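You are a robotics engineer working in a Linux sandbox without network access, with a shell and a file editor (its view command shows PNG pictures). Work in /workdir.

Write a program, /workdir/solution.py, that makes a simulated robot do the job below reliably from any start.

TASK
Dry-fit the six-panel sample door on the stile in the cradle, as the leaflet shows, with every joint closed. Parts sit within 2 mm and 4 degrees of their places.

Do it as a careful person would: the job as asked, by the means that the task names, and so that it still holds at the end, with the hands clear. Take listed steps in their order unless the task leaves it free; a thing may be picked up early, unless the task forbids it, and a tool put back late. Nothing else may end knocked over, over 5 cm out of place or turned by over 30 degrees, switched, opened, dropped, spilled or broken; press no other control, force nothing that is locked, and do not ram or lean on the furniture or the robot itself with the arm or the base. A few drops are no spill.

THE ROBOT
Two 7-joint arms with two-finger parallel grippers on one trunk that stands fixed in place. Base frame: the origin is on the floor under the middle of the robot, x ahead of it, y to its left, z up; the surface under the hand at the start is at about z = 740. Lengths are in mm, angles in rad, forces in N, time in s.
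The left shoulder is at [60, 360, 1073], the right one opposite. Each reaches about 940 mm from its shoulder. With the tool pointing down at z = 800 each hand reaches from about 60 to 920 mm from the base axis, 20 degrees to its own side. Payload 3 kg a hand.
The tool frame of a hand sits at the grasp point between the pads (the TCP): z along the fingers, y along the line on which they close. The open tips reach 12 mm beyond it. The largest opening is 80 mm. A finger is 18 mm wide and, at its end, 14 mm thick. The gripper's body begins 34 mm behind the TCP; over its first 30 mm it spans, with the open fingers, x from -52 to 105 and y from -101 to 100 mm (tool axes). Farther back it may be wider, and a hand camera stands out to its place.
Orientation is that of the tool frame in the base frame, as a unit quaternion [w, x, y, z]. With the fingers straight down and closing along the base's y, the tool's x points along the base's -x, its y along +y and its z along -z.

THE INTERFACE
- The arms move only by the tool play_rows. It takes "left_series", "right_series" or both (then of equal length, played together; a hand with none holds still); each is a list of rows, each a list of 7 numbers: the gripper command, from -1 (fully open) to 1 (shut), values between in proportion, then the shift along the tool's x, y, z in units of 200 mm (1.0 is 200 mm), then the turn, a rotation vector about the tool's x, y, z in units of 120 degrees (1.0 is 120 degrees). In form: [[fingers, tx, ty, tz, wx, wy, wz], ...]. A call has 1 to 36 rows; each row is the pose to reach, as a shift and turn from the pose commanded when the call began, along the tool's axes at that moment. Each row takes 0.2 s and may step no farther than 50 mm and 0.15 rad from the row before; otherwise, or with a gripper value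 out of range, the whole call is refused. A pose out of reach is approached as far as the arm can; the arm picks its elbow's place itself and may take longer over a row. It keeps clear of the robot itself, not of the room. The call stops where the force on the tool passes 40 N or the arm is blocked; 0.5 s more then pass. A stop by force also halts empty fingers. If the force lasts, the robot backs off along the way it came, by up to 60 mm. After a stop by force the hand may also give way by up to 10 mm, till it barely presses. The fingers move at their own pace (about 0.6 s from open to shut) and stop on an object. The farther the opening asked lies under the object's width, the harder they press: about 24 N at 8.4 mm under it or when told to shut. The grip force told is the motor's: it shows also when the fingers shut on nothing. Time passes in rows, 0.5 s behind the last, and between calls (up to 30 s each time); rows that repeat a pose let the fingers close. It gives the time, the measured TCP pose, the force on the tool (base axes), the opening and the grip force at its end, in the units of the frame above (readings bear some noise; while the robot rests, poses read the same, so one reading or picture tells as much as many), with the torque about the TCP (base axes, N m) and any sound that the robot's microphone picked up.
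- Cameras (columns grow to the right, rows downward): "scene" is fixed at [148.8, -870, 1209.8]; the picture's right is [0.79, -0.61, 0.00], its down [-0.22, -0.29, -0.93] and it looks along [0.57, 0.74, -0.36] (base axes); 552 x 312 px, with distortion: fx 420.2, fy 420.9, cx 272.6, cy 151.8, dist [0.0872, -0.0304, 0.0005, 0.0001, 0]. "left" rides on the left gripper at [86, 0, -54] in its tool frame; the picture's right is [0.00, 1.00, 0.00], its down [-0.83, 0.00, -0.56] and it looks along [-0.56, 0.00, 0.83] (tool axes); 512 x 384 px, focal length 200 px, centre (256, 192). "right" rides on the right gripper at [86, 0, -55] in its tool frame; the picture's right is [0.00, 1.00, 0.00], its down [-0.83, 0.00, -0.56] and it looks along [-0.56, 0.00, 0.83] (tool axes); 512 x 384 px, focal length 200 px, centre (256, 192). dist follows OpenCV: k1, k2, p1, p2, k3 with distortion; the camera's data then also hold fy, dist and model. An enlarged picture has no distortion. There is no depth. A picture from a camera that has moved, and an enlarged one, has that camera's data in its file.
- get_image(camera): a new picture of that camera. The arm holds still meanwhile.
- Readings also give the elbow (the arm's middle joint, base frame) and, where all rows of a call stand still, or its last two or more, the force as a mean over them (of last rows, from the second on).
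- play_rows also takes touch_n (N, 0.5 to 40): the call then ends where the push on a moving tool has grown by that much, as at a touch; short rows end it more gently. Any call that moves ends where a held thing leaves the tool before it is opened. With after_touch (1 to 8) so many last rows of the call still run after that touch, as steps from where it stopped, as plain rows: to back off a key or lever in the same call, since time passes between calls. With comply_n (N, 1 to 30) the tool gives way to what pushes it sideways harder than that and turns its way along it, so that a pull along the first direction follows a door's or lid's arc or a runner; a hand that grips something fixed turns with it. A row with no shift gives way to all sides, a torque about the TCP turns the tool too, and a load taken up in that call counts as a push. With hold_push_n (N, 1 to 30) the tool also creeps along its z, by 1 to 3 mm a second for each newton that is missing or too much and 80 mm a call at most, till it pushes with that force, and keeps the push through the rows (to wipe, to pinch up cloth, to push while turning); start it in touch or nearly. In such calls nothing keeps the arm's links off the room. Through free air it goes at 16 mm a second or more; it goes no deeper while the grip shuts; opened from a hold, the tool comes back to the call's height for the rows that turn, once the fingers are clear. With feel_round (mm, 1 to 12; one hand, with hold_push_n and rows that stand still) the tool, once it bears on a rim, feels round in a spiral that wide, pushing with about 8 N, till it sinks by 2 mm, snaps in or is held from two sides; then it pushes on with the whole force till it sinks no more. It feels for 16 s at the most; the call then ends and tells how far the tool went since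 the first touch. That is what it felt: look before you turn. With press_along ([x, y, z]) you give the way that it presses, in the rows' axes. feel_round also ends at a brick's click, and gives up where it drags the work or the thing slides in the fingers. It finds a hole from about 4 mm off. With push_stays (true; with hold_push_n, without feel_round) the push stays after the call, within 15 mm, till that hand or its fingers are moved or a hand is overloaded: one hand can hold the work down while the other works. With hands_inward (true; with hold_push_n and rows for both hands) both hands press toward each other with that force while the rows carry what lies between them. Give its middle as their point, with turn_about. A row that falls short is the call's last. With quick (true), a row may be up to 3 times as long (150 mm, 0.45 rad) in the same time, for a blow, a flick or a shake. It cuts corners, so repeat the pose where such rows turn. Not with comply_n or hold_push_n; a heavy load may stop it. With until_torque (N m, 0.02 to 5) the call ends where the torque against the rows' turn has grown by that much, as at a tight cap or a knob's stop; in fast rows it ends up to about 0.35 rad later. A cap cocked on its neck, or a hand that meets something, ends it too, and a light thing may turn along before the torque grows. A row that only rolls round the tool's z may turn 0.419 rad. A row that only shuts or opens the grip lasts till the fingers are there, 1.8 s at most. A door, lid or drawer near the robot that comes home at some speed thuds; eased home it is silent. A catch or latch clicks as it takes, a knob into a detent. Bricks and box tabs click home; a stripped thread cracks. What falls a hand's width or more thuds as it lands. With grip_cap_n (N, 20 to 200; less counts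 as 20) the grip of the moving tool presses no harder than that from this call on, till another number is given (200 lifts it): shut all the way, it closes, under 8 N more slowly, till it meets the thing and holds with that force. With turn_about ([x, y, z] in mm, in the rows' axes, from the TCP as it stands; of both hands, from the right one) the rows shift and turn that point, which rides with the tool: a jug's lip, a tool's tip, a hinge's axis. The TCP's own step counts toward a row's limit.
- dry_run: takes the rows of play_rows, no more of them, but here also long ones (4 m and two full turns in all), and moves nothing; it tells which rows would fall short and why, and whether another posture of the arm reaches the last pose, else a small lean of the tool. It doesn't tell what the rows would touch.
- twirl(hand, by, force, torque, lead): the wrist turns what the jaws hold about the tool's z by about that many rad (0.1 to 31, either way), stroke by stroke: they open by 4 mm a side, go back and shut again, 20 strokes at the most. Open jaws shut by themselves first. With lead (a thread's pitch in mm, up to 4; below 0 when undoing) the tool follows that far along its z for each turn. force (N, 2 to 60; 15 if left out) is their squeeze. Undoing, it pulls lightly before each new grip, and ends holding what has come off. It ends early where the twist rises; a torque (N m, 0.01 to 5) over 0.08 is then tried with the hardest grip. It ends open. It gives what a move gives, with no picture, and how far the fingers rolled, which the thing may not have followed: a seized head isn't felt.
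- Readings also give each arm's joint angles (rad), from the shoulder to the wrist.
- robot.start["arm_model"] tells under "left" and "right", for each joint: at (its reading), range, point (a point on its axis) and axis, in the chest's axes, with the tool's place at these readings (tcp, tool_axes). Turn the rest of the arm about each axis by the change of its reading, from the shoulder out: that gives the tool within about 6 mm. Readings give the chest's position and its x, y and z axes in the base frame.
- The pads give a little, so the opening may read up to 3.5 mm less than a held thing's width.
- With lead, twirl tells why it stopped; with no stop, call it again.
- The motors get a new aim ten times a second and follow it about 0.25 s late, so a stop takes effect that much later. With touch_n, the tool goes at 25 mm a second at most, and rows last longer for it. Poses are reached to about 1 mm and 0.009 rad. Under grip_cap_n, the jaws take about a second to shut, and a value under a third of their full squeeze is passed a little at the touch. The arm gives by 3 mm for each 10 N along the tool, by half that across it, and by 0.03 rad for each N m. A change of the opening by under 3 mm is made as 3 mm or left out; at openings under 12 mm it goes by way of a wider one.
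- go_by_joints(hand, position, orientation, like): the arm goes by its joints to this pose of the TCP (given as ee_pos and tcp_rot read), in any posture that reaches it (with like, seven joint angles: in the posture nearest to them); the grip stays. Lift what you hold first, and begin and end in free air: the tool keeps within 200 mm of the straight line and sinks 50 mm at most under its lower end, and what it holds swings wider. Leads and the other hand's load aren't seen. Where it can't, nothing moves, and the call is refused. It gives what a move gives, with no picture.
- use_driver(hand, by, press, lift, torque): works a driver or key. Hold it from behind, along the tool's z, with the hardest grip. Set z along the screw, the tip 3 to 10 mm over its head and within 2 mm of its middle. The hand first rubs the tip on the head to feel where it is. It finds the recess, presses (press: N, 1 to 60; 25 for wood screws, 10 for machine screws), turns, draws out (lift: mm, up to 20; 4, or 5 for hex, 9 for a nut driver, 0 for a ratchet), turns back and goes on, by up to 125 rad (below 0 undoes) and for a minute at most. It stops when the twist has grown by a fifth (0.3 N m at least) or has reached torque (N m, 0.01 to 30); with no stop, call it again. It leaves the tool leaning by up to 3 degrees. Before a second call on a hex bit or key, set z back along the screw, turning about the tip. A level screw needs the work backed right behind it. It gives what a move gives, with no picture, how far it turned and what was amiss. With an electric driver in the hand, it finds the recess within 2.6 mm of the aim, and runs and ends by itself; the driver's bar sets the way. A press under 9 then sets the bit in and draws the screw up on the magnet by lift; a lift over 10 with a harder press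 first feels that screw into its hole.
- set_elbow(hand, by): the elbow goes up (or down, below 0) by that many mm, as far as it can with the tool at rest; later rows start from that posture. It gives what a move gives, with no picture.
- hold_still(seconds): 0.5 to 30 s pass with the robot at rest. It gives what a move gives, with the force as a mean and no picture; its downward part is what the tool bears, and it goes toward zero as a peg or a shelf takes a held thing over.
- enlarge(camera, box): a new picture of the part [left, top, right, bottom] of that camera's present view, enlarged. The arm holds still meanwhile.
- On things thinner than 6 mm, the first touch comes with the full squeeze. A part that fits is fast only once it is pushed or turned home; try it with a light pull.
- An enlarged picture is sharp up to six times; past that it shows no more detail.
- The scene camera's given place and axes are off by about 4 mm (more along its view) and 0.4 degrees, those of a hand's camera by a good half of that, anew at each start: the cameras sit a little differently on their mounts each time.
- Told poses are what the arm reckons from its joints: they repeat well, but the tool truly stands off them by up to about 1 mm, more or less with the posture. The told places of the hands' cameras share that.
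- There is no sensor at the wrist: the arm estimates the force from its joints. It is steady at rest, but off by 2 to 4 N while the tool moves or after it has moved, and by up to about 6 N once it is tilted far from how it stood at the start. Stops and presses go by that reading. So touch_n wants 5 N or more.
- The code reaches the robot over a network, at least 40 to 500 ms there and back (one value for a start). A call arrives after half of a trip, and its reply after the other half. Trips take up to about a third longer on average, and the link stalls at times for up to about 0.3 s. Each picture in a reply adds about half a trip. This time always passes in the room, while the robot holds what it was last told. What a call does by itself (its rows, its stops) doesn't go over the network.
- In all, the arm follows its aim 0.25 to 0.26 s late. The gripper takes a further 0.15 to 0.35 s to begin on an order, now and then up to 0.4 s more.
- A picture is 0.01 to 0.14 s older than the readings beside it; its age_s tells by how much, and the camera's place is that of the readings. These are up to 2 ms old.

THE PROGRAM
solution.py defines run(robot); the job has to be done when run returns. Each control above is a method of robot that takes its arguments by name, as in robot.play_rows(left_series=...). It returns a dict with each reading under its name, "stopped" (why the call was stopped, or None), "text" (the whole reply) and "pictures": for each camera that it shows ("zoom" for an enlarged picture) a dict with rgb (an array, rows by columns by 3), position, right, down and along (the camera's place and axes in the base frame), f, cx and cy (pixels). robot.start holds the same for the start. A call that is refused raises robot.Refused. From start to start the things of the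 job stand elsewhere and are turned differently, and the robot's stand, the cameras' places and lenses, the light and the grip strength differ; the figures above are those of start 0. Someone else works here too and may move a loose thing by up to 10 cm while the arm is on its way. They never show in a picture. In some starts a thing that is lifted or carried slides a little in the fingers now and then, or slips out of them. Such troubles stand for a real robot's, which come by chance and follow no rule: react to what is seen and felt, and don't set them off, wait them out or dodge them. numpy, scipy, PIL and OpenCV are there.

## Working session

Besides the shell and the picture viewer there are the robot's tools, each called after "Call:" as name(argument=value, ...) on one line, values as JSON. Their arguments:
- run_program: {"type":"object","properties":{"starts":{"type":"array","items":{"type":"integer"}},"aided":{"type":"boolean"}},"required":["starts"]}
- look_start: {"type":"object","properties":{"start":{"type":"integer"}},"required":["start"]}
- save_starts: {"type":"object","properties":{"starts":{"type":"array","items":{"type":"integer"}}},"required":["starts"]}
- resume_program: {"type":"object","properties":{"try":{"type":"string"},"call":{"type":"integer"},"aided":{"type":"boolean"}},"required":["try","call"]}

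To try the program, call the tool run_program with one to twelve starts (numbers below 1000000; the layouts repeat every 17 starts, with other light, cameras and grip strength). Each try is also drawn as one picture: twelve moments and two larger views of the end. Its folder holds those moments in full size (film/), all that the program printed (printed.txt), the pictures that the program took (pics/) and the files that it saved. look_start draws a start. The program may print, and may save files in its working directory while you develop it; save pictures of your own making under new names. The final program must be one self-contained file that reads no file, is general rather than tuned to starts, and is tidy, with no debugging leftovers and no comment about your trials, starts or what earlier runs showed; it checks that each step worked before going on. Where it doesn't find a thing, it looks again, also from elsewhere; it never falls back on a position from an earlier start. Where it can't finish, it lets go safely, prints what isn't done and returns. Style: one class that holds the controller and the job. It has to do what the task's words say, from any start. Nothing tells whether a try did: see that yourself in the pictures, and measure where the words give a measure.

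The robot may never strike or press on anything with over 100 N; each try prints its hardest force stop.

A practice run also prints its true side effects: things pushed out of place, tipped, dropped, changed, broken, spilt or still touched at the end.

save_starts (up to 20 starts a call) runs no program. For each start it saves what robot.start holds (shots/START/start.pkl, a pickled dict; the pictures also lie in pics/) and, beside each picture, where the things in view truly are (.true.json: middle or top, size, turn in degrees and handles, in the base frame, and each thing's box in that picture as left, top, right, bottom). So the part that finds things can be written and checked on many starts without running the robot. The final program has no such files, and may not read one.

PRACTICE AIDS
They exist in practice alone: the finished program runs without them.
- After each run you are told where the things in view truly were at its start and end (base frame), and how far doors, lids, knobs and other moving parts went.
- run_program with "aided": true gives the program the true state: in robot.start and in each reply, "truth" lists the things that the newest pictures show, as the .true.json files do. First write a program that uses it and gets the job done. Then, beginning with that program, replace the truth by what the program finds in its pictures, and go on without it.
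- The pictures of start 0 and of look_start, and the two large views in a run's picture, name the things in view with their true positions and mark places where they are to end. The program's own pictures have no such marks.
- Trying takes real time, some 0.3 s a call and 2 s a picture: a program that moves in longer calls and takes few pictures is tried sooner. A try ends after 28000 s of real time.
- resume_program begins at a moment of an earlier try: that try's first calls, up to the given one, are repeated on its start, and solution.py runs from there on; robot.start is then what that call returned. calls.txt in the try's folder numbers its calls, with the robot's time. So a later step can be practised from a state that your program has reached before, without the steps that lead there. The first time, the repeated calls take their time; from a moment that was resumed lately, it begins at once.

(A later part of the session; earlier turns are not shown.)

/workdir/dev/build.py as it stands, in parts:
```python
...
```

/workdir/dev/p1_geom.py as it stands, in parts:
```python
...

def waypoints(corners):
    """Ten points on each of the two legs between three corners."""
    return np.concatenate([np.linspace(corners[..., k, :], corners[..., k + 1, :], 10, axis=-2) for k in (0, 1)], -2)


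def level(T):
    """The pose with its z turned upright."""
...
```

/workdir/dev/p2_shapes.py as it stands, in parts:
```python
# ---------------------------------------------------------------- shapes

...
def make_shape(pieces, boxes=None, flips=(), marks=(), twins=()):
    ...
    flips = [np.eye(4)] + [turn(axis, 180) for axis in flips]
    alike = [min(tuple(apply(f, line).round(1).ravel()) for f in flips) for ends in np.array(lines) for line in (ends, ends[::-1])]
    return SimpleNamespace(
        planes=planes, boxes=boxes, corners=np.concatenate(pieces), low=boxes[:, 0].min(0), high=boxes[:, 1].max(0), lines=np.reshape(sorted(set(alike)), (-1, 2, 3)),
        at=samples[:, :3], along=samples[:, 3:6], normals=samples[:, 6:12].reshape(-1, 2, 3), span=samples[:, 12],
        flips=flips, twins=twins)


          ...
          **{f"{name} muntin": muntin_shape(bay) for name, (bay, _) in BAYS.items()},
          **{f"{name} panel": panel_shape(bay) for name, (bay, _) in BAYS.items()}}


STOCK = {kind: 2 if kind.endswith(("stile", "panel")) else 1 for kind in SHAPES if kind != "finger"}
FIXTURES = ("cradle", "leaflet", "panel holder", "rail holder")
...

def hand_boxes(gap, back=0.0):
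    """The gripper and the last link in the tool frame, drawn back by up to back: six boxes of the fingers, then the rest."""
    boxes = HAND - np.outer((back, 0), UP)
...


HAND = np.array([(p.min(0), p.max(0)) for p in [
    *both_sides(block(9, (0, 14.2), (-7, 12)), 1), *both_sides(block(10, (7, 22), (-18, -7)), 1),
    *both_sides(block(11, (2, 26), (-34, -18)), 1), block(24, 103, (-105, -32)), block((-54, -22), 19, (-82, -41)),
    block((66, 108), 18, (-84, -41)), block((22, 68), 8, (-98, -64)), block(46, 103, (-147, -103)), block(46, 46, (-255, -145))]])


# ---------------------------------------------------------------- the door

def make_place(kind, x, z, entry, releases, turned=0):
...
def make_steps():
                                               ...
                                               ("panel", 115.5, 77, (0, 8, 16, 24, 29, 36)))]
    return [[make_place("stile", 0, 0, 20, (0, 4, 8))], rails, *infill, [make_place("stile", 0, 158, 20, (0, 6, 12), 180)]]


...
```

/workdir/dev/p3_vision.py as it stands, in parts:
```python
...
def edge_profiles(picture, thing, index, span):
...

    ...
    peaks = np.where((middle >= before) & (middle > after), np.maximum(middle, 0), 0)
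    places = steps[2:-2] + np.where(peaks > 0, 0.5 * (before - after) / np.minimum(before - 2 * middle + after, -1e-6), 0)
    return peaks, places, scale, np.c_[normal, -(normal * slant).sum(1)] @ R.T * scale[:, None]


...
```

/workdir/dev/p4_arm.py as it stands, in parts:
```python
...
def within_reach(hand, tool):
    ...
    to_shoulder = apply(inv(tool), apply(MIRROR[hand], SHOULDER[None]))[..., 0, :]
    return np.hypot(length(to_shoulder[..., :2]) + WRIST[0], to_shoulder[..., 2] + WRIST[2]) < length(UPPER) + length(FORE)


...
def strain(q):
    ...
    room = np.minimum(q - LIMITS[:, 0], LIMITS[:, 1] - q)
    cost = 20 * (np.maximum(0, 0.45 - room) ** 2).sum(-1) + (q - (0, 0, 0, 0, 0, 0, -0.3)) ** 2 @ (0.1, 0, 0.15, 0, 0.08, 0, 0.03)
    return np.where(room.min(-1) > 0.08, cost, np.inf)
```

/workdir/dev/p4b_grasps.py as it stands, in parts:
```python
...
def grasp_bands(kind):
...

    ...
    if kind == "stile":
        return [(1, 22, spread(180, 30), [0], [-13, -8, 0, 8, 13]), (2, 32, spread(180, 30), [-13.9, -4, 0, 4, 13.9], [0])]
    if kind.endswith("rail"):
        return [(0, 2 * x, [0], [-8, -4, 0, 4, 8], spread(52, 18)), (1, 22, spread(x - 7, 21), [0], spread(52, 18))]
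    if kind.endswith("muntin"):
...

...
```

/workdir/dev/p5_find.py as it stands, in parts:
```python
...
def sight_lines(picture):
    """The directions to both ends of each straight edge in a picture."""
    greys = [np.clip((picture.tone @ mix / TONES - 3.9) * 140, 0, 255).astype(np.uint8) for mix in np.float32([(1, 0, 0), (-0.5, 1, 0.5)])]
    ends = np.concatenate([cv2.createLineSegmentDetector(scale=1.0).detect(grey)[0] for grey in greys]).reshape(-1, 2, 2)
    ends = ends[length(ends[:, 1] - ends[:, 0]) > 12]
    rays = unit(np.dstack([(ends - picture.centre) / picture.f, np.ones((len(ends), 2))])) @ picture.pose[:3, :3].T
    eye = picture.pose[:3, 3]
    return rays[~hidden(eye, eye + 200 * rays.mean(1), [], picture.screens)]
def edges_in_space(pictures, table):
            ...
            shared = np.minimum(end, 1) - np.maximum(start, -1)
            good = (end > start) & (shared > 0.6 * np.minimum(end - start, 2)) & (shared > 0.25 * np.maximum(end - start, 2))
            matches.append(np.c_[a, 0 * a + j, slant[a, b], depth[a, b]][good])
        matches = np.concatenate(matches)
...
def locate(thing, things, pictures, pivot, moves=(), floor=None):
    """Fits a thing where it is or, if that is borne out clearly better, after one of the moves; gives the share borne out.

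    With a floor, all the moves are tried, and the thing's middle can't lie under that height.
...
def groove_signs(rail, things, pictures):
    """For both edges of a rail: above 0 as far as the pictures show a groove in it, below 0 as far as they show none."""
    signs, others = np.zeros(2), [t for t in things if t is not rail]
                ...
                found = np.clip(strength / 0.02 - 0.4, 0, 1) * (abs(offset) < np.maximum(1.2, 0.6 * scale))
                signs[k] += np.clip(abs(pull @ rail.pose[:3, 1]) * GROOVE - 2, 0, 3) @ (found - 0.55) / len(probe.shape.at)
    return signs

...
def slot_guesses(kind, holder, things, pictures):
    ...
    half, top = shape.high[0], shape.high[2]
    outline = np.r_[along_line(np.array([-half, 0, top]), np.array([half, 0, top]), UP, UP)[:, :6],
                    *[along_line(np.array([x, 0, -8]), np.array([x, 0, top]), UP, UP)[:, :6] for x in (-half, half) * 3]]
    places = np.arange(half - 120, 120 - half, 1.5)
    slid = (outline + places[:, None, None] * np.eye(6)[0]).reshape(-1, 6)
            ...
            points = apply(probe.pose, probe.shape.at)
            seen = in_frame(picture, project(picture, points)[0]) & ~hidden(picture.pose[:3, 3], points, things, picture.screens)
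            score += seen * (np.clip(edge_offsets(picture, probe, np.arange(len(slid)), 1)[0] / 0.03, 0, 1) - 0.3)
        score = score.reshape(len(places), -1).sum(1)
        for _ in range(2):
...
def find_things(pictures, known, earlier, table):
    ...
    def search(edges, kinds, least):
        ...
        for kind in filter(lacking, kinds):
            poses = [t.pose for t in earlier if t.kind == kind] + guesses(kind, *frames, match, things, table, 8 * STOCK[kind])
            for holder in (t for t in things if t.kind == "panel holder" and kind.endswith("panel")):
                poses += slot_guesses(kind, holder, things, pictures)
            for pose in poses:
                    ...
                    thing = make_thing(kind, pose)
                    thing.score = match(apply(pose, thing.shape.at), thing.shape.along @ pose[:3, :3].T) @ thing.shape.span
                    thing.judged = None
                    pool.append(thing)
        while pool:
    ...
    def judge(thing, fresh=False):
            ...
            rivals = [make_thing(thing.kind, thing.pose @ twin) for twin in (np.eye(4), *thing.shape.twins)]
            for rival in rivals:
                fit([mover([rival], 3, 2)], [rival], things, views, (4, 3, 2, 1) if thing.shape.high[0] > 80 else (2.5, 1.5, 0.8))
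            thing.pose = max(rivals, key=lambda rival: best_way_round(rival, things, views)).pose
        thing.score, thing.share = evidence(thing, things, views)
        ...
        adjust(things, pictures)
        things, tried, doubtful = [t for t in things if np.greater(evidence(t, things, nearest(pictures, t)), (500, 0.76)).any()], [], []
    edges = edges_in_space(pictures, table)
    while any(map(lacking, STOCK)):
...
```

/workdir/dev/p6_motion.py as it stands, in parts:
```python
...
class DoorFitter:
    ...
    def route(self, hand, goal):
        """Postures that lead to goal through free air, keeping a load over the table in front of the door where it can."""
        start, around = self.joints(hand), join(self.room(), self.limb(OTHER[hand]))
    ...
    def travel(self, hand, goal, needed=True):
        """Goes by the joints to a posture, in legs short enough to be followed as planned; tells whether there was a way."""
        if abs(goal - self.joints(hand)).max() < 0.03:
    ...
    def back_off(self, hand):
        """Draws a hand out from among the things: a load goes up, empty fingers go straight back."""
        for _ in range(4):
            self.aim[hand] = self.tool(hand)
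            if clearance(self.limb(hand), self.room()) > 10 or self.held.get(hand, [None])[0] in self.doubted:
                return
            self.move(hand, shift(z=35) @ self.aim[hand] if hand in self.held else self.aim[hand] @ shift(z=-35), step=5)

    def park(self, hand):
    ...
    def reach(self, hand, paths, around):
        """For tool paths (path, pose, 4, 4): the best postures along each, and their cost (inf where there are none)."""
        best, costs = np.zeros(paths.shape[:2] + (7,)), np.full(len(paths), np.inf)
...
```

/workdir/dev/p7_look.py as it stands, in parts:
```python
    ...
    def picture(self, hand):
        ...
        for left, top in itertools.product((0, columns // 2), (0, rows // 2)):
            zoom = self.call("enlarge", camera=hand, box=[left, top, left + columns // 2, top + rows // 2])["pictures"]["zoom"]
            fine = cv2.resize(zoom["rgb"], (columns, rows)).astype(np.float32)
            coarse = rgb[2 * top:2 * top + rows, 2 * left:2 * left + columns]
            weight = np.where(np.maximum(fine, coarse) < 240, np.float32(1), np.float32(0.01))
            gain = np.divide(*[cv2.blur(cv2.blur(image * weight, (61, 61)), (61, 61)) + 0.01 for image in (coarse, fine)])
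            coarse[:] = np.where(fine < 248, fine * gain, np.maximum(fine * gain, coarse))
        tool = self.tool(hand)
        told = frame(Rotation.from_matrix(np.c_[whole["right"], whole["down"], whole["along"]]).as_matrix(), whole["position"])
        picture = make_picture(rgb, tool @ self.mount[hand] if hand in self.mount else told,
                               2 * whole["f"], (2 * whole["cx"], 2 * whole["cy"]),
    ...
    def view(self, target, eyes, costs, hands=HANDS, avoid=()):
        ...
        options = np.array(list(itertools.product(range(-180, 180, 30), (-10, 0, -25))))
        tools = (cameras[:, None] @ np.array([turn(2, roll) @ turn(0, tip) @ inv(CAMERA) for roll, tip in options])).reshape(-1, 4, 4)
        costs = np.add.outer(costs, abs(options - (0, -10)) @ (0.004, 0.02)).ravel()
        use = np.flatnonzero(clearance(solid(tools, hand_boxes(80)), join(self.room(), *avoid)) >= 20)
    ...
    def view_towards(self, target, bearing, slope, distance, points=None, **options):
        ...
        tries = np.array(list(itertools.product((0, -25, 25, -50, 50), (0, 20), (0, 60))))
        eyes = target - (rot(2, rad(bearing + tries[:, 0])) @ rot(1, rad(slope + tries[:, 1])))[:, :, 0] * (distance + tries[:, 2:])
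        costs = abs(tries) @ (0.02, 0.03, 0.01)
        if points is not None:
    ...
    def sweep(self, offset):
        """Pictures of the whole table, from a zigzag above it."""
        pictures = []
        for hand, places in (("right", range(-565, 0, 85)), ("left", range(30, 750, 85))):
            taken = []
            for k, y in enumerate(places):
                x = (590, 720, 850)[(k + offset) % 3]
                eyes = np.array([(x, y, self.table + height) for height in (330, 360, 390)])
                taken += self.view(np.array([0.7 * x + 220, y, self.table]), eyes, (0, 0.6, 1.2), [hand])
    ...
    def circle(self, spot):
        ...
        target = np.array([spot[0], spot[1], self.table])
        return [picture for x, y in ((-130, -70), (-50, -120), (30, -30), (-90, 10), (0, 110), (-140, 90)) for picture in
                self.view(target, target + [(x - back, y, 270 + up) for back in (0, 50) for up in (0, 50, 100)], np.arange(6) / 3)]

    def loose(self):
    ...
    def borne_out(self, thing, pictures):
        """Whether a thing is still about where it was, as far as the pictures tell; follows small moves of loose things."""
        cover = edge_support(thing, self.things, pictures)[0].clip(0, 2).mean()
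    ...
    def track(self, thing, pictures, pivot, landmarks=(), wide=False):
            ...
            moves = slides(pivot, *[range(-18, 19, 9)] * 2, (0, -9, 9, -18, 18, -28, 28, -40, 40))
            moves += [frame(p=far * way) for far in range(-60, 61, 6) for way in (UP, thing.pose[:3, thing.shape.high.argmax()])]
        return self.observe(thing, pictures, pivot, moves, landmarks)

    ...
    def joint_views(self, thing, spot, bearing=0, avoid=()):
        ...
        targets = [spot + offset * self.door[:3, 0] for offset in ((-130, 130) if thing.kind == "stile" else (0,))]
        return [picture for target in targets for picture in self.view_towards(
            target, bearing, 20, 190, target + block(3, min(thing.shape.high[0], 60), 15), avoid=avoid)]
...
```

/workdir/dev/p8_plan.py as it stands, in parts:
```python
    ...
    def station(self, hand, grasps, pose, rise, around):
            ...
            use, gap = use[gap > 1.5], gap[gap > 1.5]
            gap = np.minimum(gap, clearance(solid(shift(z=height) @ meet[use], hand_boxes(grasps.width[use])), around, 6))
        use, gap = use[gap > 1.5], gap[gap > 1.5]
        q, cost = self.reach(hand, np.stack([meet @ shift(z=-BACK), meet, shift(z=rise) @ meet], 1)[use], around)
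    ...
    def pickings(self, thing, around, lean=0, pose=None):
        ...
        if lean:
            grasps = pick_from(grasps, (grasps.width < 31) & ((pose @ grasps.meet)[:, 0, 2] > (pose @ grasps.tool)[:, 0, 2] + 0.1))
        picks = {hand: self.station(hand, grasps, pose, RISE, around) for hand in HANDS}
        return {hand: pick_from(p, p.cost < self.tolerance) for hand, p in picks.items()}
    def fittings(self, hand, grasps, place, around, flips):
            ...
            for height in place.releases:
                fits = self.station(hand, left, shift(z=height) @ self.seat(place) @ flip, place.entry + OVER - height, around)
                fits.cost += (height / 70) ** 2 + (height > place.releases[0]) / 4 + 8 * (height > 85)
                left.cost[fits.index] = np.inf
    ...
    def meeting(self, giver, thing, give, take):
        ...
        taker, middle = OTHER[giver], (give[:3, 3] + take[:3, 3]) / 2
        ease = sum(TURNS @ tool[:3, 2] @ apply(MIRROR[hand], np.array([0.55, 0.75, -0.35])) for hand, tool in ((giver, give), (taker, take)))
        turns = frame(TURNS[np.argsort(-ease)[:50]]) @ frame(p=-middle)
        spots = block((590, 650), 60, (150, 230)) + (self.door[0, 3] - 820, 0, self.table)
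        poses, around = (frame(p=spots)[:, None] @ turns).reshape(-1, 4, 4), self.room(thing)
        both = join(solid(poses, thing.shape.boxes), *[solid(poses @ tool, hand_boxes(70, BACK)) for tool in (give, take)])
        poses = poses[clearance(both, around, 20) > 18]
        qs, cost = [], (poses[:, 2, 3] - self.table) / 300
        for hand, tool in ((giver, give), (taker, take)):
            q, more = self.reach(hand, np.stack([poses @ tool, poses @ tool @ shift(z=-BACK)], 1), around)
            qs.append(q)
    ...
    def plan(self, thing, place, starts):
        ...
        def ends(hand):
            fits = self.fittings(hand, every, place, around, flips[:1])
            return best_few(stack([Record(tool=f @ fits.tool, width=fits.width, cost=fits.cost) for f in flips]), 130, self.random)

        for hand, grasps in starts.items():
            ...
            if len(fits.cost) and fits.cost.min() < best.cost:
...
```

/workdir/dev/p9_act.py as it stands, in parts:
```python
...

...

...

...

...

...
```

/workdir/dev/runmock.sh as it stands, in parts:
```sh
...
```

```bash
cd /workdir/dev; mkdir -p bak1; cp p*.py bak1/; cat > /tmp/e1.py <<'EOF'
import sys; sys.path.insert(0,'/workdir/dev'); from ed import *
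f='p1_geom.py'
sub(f,"share)\n\n\n\n\ndef waypoints","share)\n\n\ndef waypoints")
open(f,'a').write("\n\n")
f='p2_shapes.py'
sub(f,"""    alike = [min(tuple(apply(f, line).round(1).ravel()) for f in flips) for ends in np.array(lines) for line in (ends, ends[::-1])]
    return SimpleNamespace(
        planes=planes, boxes=boxes, corners=np.concatenate(pieces), low=boxes[:, 0].min(0), high=boxes[:, 1].max(0), lines=np.reshape(sorted(set(alike)), (-1, 2, 3)),
        at=samples[:, :3], along=samples[:, 3:6], normals=samples[:, 6:12].reshape(-1, 2, 3), span=samples[:, 12],
        flips=flips, twins=twins)
""","""    distinct = {min(tuple(apply(f, line).round(1).ravel()) for f in flips)
                for ends in np.array(lines) for line in (ends, ends[::-1])}
    return SimpleNamespace(
        planes=planes, boxes=boxes, corners=np.concatenate(pieces), low=boxes[:, 0].min(0), high=boxes[:, 1].max(0),
        at=samples[:, :3], along=samples[:, 3:6], normals=samples[:, 6:12].reshape(-1, 2, 3), span=samples[:, 12],
        lines=np.reshape(sorted(distinct), (-1, 2, 3)), flips=flips, twins=twins)
""")
sub(f,"""BAYS.items()}}


STOCK""","""BAYS.items()}}
STOCK""")
sub(f,'''"""The gripper and the last link in the tool frame, drawn back by up to back: six boxes of the fingers, then the rest."""''',
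 '''"""The fingers (six boxes), the gripper and the last link in the tool frame, drawn back by up to back."""''')
hand=open(f).read(); i=hand.index("HAND = np.array"); j=hand.index("# ------",i)
s=hand[:i]+hand[j:]
s=s.replace("def hand_boxes(","""HAND = np.array([(p.min(0), p.max(0)) for p in [
    *both_sides(block(9, (0, 14.2), (-7, 12)), 1), *both_sides(block(10, (7, 22), (-18, -7)), 1),
    *both_sides(block(11, (2, 26), (-34, -18)), 1), block(24, 103, (-105, -32)), block((-54, -22), 19, (-82, -41)),
    block((66, 108), 18, (-84, -41)), block((22, 68), 8, (-98, -64)), block(46, 103, (-147, -103)),
    block(46, 46, (-255, -145))]])


def hand_boxes(""")
open(f,'w').write(s+"\n\n")
sub(f,"""    return [[make_place("stile", 0, 0, 20, (0, 4, 8))], rails, *infill, [make_place("stile", 0, 158, 20, (0, 6, 12), 180)]]
""","""    base, top = make_place("stile", 0, 0, 20, (0, 4, 8)), make_place("stile", 0, 158, 20, (0, 6, 12), 180)
    return [[base], rails, *infill, [top]]
""")
f='p3_vision.py'
sub(f,"""    places = steps[2:-2] + np.where(peaks > 0, 0.5 * (before - after) / np.minimum(before - 2 * middle + after, -1e-6), 0)
""","""    vertex = 0.5 * (before - after) / np.minimum(before - 2 * middle + after, -1e-6)
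    places = steps[2:-2] + np.where(peaks > 0, vertex, 0)
""")
s=open(f).read().rstrip('\n')+'\n'; open(f,'w').write(s)
f='p4_arm.py'
sub(f,"""    return np.hypot(length(to_shoulder[..., :2]) + WRIST[0], to_shoulder[..., 2] + WRIST[2]) < length(UPPER) + length(FORE)
""","""    to_wrist = np.hypot(length(to_shoulder[..., :2]) + WRIST[0], to_shoulder[..., 2] + WRIST[2])
    return to_wrist < length(UPPER) + length(FORE)
""")
sub(f,"""    cost = 20 * (np.maximum(0, 0.45 - room) ** 2).sum(-1) + (q - (0, 0, 0, 0, 0, 0, -0.3)) ** 2 @ (0.1, 0, 0.15, 0, 0.08, 0, 0.03)
    return np.where(room.min(-1) > 0.08, cost, np.inf)
""","""    twist = (q - (0, 0, 0, 0, 0, 0, -0.3)) ** 2 @ (0.1, 0, 0.15, 0, 0.08, 0, 0.03)
    return np.where(room.min(-1) > 0.08, 20 * (np.maximum(0, 0.45 - room) ** 2).sum(-1) + twist, np.inf)
""")
f='p4b_grasps.py'
sub(f,"""        return [(1, 22, spread(180, 30), [0], [-13, -8, 0, 8, 13]), (2, 32, spread(180, 30), [-13.9, -4, 0, 4, 13.9], [0])]
""","""        return [(1, 22, spread(180, 30), [0], [-13, -8, 0, 8, 13]),
                (2, 32, spread(180, 30), [-13.9, -4, 0, 4, 13.9], [0])]
""")
f='p5_find.py'
sub(f,"""    greys = [np.clip((picture.tone @ mix / TONES - 3.9) * 140, 0, 255).astype(np.uint8) for mix in np.float32([(1, 0, 0), (-0.5, 1, 0.5)])]
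    ends = np.concatenate([cv2.createLineSegmentDetector(scale=1.0).detect(grey)[0] for grey in greys]).reshape(-1, 2, 2)
""","""    greys = [np.clip((picture.tone @ mix / TONES - 3.9) * 140, 0, 255).astype(np.uint8)
             for mix in np.float32([(1, 0, 0), (-0.5, 1, 0.5)])]
    found = [cv2.createLineSegmentDetector(scale=1.0).detect(grey)[0] for grey in greys]
    ends = np.concatenate([np.zeros((0, 2, 2))] + [lines.reshape(-1, 2, 2) for lines in found if lines is not None])
""")
sub(f,"""            good = (end > start) & (shared > 0.6 * np.minimum(end - start, 2)) & (shared > 0.25 * np.maximum(end - start, 2))
""","""            size = end - start
            good = (size > 0) & (shared > 0.6 * np.minimum(size, 2)) & (shared > 0.25 * np.maximum(size, 2))
""")
sub(f,'''"""Fits a thing where it is or, if that is borne out clearly better, after one of the moves; gives the share borne out.
''','''"""Fits a thing where it is or, if that shows clearly better, after one of the moves; gives the share borne out.
''')
sub(f,'''"""For both edges of a rail: above 0 as far as the pictures show a groove in it, below 0 as far as they show none."""''',
'''"""For both edges of a rail: above 0 as far as the pictures show a groove, below 0 as far as they show none."""''')
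sub(f,"""                signs[k] += np.clip(abs(pull @ rail.pose[:3, 1]) * GROOVE - 2, 0, 3) @ (found - 0.55) / len(probe.shape.at)
""","""                resolved = np.clip(abs(pull @ rail.pose[:3, 1]) * GROOVE - 2, 0, 3)
                signs[k] += resolved @ (found - 0.55) / len(probe.shape.at)
""")
sub(f,"""    outline = np.r_[along_line(np.array([-half, 0, top]), np.array([half, 0, top]), UP, UP)[:, :6],
                    *[along_line(np.array([x, 0, -8]), np.array([x, 0, top]), UP, UP)[:, :6] for x in (-half, half) * 3]]
""","""    lines = [((-half, 0, top), (half, 0, top))] + [((x, 0, -8), (x, 0, top)) for x in (-half, half) * 3]
    outline = np.concatenate([along_line(a, b, UP, UP)[:, :6] for a, b in np.array(lines)])
""")
sub(f,"""            seen = in_frame(picture, project(picture, points)[0]) & ~hidden(picture.pose[:3, 3], points, things, picture.screens)
""","""            seen = in_frame(picture, project(picture, points)[0])
            seen &= ~hidden(picture.pose[:3, 3], points, things, picture.screens)
""")
sub(f,"""            poses = [t.pose for t in earlier if t.kind == kind] + guesses(kind, *frames, match, things, table, 8 * STOCK[kind])
""","""            poses = [t.pose for t in earlier if t.kind == kind]
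            poses += guesses(kind, *frames, match, things, table, 8 * STOCK[kind])
""")
sub(f,"""                    thing.score = match(apply(pose, thing.shape.at), thing.shape.along @ pose[:3, :3].T) @ thing.shape.span
                    thing.judged = None
""","""                    on_edges = match(apply(pose, thing.shape.at), thing.shape.along @ pose[:3, :3].T)
                    thing.score, thing.judged = on_edges @ thing.shape.span, None
""")
sub(f,"""            for rival in rivals:
                fit([mover([rival], 3, 2)], [rival], things, views, (4, 3, 2, 1) if thing.shape.high[0] > 80 else (2.5, 1.5, 0.8))
""","""            reaches = (4, 3, 2, 1) if thing.shape.high[0] > 80 else (2.5, 1.5, 0.8)
            for rival in rivals:
                fit([mover([rival], 3, 2)], [rival], things, views, reaches)
""")
sub(f,"""        things, tried, doubtful = [t for t in things if np.greater(evidence(t, things, nearest(pictures, t)), (500, 0.76)).any()], [], []
""","""        things = [t for t in things if np.greater(evidence(t, things, nearest(pictures, t)), (500, 0.76)).any()]
        tried, doubtful = [], []
""")
f='p6_motion.py'
sub(f,'''"""Postures that lead to goal through free air, keeping a load over the table in front of the door where it can."""''',
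 '''"""Postures that lead to goal through free air; a load keeps over the table before the door where it can."""''')
sub(f,'''"""Goes by the joints to a posture, in legs short enough to be followed as planned; tells whether there was a way."""''',
 '''"""Goes by the joints to a posture, in short legs along a free route; tells whether there was a way."""''')
sub(f,'''        """Draws a hand out from among the things: a load goes up, empty fingers go straight back."""
        for _ in range(4):
            self.aim[hand] = self.tool(hand)
            if clearance(self.limb(hand), self.room()) > 10 or self.held.get(hand, [None])[0] in self.doubted:
                return
            self.move(hand, shift(z=35) @ self.aim[hand] if hand in self.held else self.aim[hand] @ shift(z=-35), step=5)
''','''        """Draws a hand out from among the things: a load goes up, empty fingers open and go straight back."""
        load = self.held[hand][0] if hand in self.held else None
        if not load and self.gap(hand) > self.opening[hand] + 5:
            self.set_fingers(hand, min(self.gap(hand) + PLAY, 80))
        for _ in range(4):
            here = self.aim[hand] = self.tool(hand)
            around = join(self.room(), solid_of(t for t, _ in self.held.values() if t is not load))
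            if clearance(self.limb(hand), around) > 10 or load in self.doubted:
                return
            self.move(hand, shift(z=35) @ here if load else here @ shift(z=-35), step=5)
''')
sub(f,'''"""For tool paths (path, pose, 4, 4): the best postures along each, and their cost (inf where there are none)."""''',
 '''"""For tool paths (path, pose, 4, 4): the best postures along each, and their cost (inf: there are none)."""''')
f='p7_look.py'
sub(f,"""            zoom = self.call("enlarge", camera=hand, box=[left, top, left + columns // 2, top + rows // 2])["pictures"]["zoom"]
""","""            box = [left, top, left + columns // 2, top + rows // 2]
            zoom = self.call("enlarge", camera=hand, box=box)["pictures"]["zoom"]
""")
sub(f,"""            gain = np.divide(*[cv2.blur(cv2.blur(image * weight, (61, 61)), (61, 61)) + 0.01 for image in (coarse, fine)])
""","""            gain = np.divide(*[cv2.blur(cv2.blur(image * weight, (61, 61)), (61, 61)) + 0.01
                               for image in (coarse, fine)])
""")
sub(f,"""        told = frame(Rotation.from_matrix(np.c_[whole["right"], whole["down"], whole["along"]]).as_matrix(), whole["position"])
""","""        axes = Rotation.from_matrix(np.c_[whole["right"], whole["down"], whole["along"]])
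        told = frame(axes.as_matrix(), whole["position"])
""")
sub(f,"""        tools = (cameras[:, None] @ np.array([turn(2, roll) @ turn(0, tip) @ inv(CAMERA) for roll, tip in options])).reshape(-1, 4, 4)
""","""        holds = np.array([turn(2, roll) @ turn(0, tip) @ inv(CAMERA) for roll, tip in options])
        tools = (cameras[:, None] @ holds).reshape(-1, 4, 4)
""")
sub(f,"""        eyes = target - (rot(2, rad(bearing + tries[:, 0])) @ rot(1, rad(slope + tries[:, 1])))[:, :, 0] * (distance + tries[:, 2:])
""","""        sights = (rot(2, rad(bearing + tries[:, 0])) @ rot(1, rad(slope + tries[:, 1])))[:, :, 0]
        eyes = target - sights * (distance + tries[:, 2:])
""")
sub(f,"""        return [picture for x, y in ((-130, -70), (-50, -120), (30, -30), (-90, 10), (0, 110), (-140, 90)) for picture in
                self.view(target, target + [(x - back, y, 270 + up) for back in (0, 50) for up in (0, 50, 100)], np.arange(6) / 3)]
""","""        pictures = []
        for x, y in ((-130, -70), (-50, -120), (30, -30), (-90, 10), (0, 110), (-140, 90)):
            eyes = target + [(x - back, y, 270 + up) for back in (0, 50) for up in (0, 50, 100)]
            pictures += self.view(target, eyes, np.arange(len(eyes)) / 3)
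        return pictures
""")
sub(f,'''"""Whether a thing is still about where it was, as far as the pictures tell; follows small moves of loose things."""''',
 '''"""Whether a thing is still about where it was, as far as the pictures tell; follows small moves."""''')
sub(f,"""            pictures = [picture for bearing""" if False else """        return [picture for target in targets""","""        return [picture for target in targets""")
sub(f,"""            moves += [frame(p=far * way) for far in range(-60, 61, 6) for way in (UP, thing.pose[:3, thing.shape.high.argmax()])]
""","""            lengthwise = thing.pose[:3, thing.shape.high.argmax()]
            moves += [frame(p=far * way) for far in range(-60, 61, 6) for way in (UP, lengthwise)]
""")
f='p8_plan.py'
sub(f,"""            gap = np.minimum(gap, clearance(solid(shift(z=height) @ meet[use], hand_boxes(grasps.width[use])), around, 6))
""","""            risen = solid(shift(z=height) @ meet[use], hand_boxes(grasps.width[use]))
            gap = np.minimum(gap, clearance(risen, around, 6))
""")
sub(f,"""            grasps = pick_from(grasps, (grasps.width < 31) & ((pose @ grasps.meet)[:, 0, 2] > (pose @ grasps.tool)[:, 0, 2] + 0.1))
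""","""            leans_back = (pose @ grasps.meet)[:, 0, 2] > (pose @ grasps.tool)[:, 0, 2] + 0.1
            grasps = pick_from(grasps, (grasps.width < 31) & leans_back)
""")
sub(f,"""                fits = self.station(hand, left, shift(z=height) @ self.seat(place) @ flip, place.entry + OVER - height, around)
""","""                pose = shift(z=height) @ self.seat(place) @ flip
                fits = self.station(hand, left, pose, place.entry + OVER - height, around)
""")
sub(f,"""        ease = sum(TURNS @ tool[:3, 2] @ apply(MIRROR[hand], np.array([0.55, 0.75, -0.35])) for hand, tool in ((giver, give), (taker, take)))
""","""        sides = (giver, give), (taker, take)
        ease = sum(TURNS @ tool[:3, 2] @ apply(MIRROR[hand], np.array([0.55, 0.75, -0.35])) for hand, tool in sides)
""")
sub(f,"""        both = join(solid(poses, thing.shape.boxes), *[solid(poses @ tool, hand_boxes(70, BACK)) for tool in (give, take)])
""","""        both = join(solid(poses, thing.shape.boxes), *[solid(poses @ tool, hand_boxes(70, BACK)) for _, tool in sides])
""")
sub(f,"        for hand, tool in ((giver, give), (taker, take)):\n","        for hand, tool in sides:\n")
sub(f,"""            return best_few(stack([Record(tool=f @ fits.tool, width=fits.width, cost=fits.cost) for f in flips]), 130, self.random)
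""","""            flipped = [Record(tool=f @ fits.tool, width=fits.width, cost=fits.cost) for f in flips]
            return best_few(stack(flipped), 130, self.random)
""")
sub(f,"""                fit_ = pick_from(fits, fits.cost.argmin())
                best = Record(cost=fit_.cost, hand=hand, grasp=pick_from(grasps, fit_.index), fitting=fit_)
""","""                fitting = pick_from(fits, fits.cost.argmin())
                best = Record(cost=fitting.cost, hand=hand, grasp=pick_from(grasps, fitting.index), fitting=fitting)
""")
sub(f,"""                if best.cost < grasps.cost.min() + 4.5 * passes or not len(ends(hand if passes == 2 else OTHER[hand]).cost):
""","""                last = hand if passes == 2 else OTHER[hand]
                if best.cost < grasps.cost.min() + 4.5 * passes or not len(ends(last).cost):
""")
sub(f,"cost, *postures_ = ","cost, *qs = "); sub(f,"postures=postures_, passes=passes)","postures=qs)")
f='p9_act.py'
sub(f,"""            down = shift(z=self.table - 15 - min(apply(T, block(*box.T))[:, 2].min() for T, boxes in load for box in boxes))
""","""            lowest = min(apply(T, block(*box.T))[:, 2].min() for T, boxes in load for box in boxes)
            down = shift(z=self.table - 15 - lowest)
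""")
sub(f,"""        self.move(hand, *[start] * 6, frame(p=by) @ start, hold_push_n=force, press_along=(-start[2, :3]).tolist(), **options)
""","""        down = (-start[2, :3]).tolist()
        self.move(hand, *[start] * 6, frame(p=by) @ start, hold_push_n=force, press_along=down, **options)
""")
sub(f,"""        swept, gates = [self.limb(hand, q) for q in fitting.q], [place.entry + 5] + [place.entry - 16] * (place.entry > 20)
""","""        swept = [self.limb(hand, q) for q in fitting.q]
        gates = [place.entry + 5] + [place.entry - 16] * (place.entry > 20)   # heights at which it is lined up
""")
sub(f,"""                off = apply(tool_at(gate) @ self.held[hand][1], thing.shape.corners) - apply(thing.pose, thing.shape.corners)
""","""                corners = thing.shape.corners
                off = apply(tool_at(gate) @ self.held[hand][1], corners) - apply(thing.pose, corners)
""")
sub(f,"""            if not self.measure_hold(hand, self.joint_views(thing, thing.pose[:3, 3], avoid=swept) + [self.picture(hand)]):
""","""            views = self.joint_views(thing, thing.pose[:3, 3], avoid=swept) + [self.picture(hand)]
            if not self.measure_hold(hand, views):
""")
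sub(f,"""        return any(sum((p.cost < 6).sum() for p in self.pickings(thing, around, lean, pose).values()) > 2 for lean in LEANS[:2])
""","""        return any(sum((p.cost < 6).sum() for p in self.pickings(thing, around, lean, pose).values()) > 2
                   for lean in LEANS[:2])
""")
sub(f,"""        return any(self.set_aside(t, need) for blockers, need in sorted(blocked, key=lambda b: len(b[0]))[:4] for t in blockers)
""","""        blocked.sort(key=lambda b: len(b[0]))
        return any(self.set_aside(t, need) for blockers, need in blocked[:4] for t in blockers)
""")
sub(f,"""        for place in [place for place, part in self.due() if part is thing] * 3 * (self.fumbles < 3 and thing not in self.doubted):
            if plan := self.plan(thing, place, {hand: pick_from(self.grasp_held(hand), None)}):
                return self.insert(hand, thing, place, plan.fitting) if plan.fitting else self.hand_over(hand, thing, plan)
""","""        tries = 3 if self.fumbles < 3 and thing not in self.doubted else 0
        for place in [place for place, part in self.due() if part is thing] * tries:
            plan = self.plan(thing, place, {hand: pick_from(self.grasp_held(hand), None)})
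            if plan and plan.fitting:
                return self.insert(hand, thing, place, plan.fitting)
            if plan:
                return self.hand_over(hand, thing, plan)
""")
sub(f,"""        for parts, pairs in ((sorted(behind, key=lambda t: t in [t for _, t in due]), last), ([t for _, t in due], due)):
""","""        wanted = [thing for _, thing in due]
        for parts, pairs in ((sorted(behind, key=lambda t: t in wanted), last), (wanted, due)):
""")
sub(f,"""        self.table = np.median([apply(t.pose, t.shape.corners)[:, 2].min() for t in self.things if not t.kind.endswith("panel")])
        borne = np.concatenate([apply(t.pose, t.shape.corners if t.kind in FIXTURES else np.zeros((1, 3))) for t in self.things])
""","""        self.table = np.median([apply(t.pose, t.shape.corners)[:, 2].min()
                                for t in self.things if not t.kind.endswith("panel")])
        borne = np.concatenate([apply(t.pose, t.shape.corners if t.kind in FIXTURES else np.zeros((1, 3)))
                                for t in self.things])
""")
EOF
python3 /tmp/e1.py && python3 build.py && awk 'length>120{print FNR": "length": "$0}' ../solution.py; grep -n "passes" x3.py mock.py | head; python3 -c "
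import re;s=open('/workdir/solution.py').read();print(len(s.split('\n')),[s[:m.start()].count('\n') for m in re.finditer(r'\n\n\n\n',s)],[s[:m.start()].count('\n') for m in re.finditer(r'[^\n]\n{1,2}# ----',s)])"
```

```text
2094 [] []
```

```bash
cd /workdir/dev; W=260 bash runmock.sh 0,6,9 8,10,16; export OMP_NUM_THREADS=1; head -30 t_cal.py >/dev/null; ls t1[0-9].py; head -12 t17.py t18.py t19.py t20.py | cut -c1-170
```

```text
L0 15s legs321 left=[] | stile r1c1 aside[684 -49 ]  | drag bottomR l20 [ -0 150 ][-40 150 ]  | drag friezeR l20 [0 0 ][-20 -0 ]  | drag lockR l20 [-10 15 ][-20 30 ]  | lockR l1c1 aside[644 516 ] | friezeR r1c1 in1 | lockR l1c1 in1 | bottomR l0c1 in0 | topR r0
L6 53s legs363 left=[] | drag shortM l0 [0 0 ][-60 -0 ]  | lockR l0c1 aside[627 178 ] | lockR l0c1 in0 | bottomR l0c1 in0 | topR r0c1 in0 | stile r1c1 aside[610 96 ] | friezeR r0c4 in0 | longP r1c1 pass in2 h52 | medP r1c1 pass in2 h72 | shortP r1c1 pass pass 
L9 23s legs347 left=[] | stile r1c1 aside[ 568 -232 ] | drag bottomR l20 [0 0 ][-20 -0 ]  | bottomR l0c3 aside[667 129 ] | drag stile l20 [ -0 180 ][ -0 180 ]  | stile l1c6 lean10 in1 h8 | friezeR l0c1 in0 | lockR l0c1 in0 | bottomR l0c1 in0 | topR l0c1 pass i
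L8 14s legs285 left=[] | stile l1c1 aside[701 147 ] | topR l0c1 in0 | friezeR l0c1 in0 | lockR l0c1 in0 | bottomR l0c1 in0 | medP l1c1 in1 h72 | longP l1c1 in1 h72 | shortP r1c1 pass in2 h72 | medM l1c1 in1 h42 | longM l1c1 in1 h28 | shortM l1c1 in1 h62 | medP
L10 16s legs325 left=[] | stile l1c1 aside[700 130 ] | drag shortM l0 [-0 30 ][-0 30 ]  | shortM l1c3 aside[573 90 ] | topR l0c1 in0 | friezeR l0c1 in0 | lockR l0c1 in0 | bottomR l0c2 in0 | medP l1c1 in1 h72 | longP l1c1 in1 h72 | shortP r1c1 pass in2 h72 | me
L16 26s legs390 left=[] | stile l1c3 lean10 aside[545 -44 ] | stile l1c1 pass pass in1 | friezeR l0c1 in0 | topR l0c1 in0 | lockR l0c1 in0 | bottomR r0c1 pass in0 | medP l1c1 in1 h72 | longP l1c1 in1 h72 | shortP r1c1 pass in2 h72 | longM l1c1 in1 h28 | medM l
t10.py
t11.py
t12.py
t13.py
t14.py
t15.py
t16.py
t17.py
t18.py
t19.py
==> t17.py <==
from util import *
ims=[]
for L in (0,13,15,7,10,12):
    P=loadS(L); ys,xs=np.meshgrid(np.arange(1100,-1000,-4),np.arange(1250,400,-4)); pts=np.stack([xs,ys,740+0*xs],-1).astype(float)
    acc=np.zeros(pts.shape); w=np.zeros(pts.shape[:2])
    for p in P:
        px,d=project(p,pts.reshape(-1,3)); px=px.reshape(*xs.shape,2); ok=in_frame(p,px)&(px[...,1]<520)
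        k=ok/ (length(pts-p.pose[:3,3])/300)**12
        acc+=sample(rgbof(p),px)*k[...,None]; w+=k
    im=(acc/np.maximum(w,1e-12)[...,None]).astype(np.uint8)
    for y in range(-1000,1100,200): cv2.putText(im,str(y),(int((1100-y)/4),205),0,.35,(255,0,0))
    cv2.putText(im,f'L{L}',(5,15),0,.5,(255,0,0)); ims.append(im)

==> t18.py <==
from mock import *
class M(Mock):
    def route(s,h,goal):
        r=super().route(h,goal)
        if not len(r):
            import traceback
            ends=np.array([s.joints(h),goal]); print(traceback.extract_stack()[-3].name,h,ends.round(2),'clr room',clearance(s.limb(h,ends),s.room()),'other',clearance(s.
        return r
for L in (7,16): m=M(L); m.run()

==> t19.py <==
from t14 import *
import re
P=[]; 
for run in ('018_start56','019_start64','019_start66'):
    log=open(f'runs/{run}/log.txt').read(); blk=log[log.index('INSERT left stile'):]; blk=blk[:blk.index('== call')]
    for n in re.findall(r' ov(\d+)',blk):
        d,V,th=loadpack(f'runs/{run}/st/o{n}.pkl'); t=th[d['free'][0]]; cr=next(x for x in th if x.kind=='cradle')
        v=tru(d,t)
        if v['centre'][2]==768 or n==re.findall(r' ov(\d+)',blk)[-1]:
            t.pose=cr.pose.copy()
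            for p in V: rough_fit(mover([p],.8,.15,[p.tool]),[cr,t],th,[p])
            fit([mover([p],2,.3,[p.tool]) for p in V],[t],th,V,(1,.8,.6,.5,.5))

==> t20.py <==
from t14 import *
import sys
rows=[]
for f in sorted(glob.glob('runs/019*/st/circle*.pkl'))[int(sys.argv[1])::2]:
    d,P,th=loadpack(f)
    for t in th:
        if t.kind in('cradle','leaflet') or 'holder' in t.kind: continue
        V=nearest(P,t); vis=edge_support(t,th,V)[0].clip(0,2).mean()
        if vis<0.3: continue
        try: v=tru(d,t); e=length(t.pose[:3,3]-v['centre'])
        except Exception: e=-1
        b=t.pose; sh=locate(t,th,V,lying(t)); e2=length(t.pose[:3,3]-v['centre']); t.pose=b
```

```bash
cd /workdir; rm -f dev/STOP dev/PACK; ls dev/PACK 2>/dev/null; touch dev/PACK; python3 dev/build.py x3.py xd.py; tail -3 solution.py
```

```text
exec(compile(open('/workdir/dev/x3.py').read(),'x3.py','exec'))

exec(compile(open('/workdir/dev/xd.py').read(),'xd.py','exec'))
```

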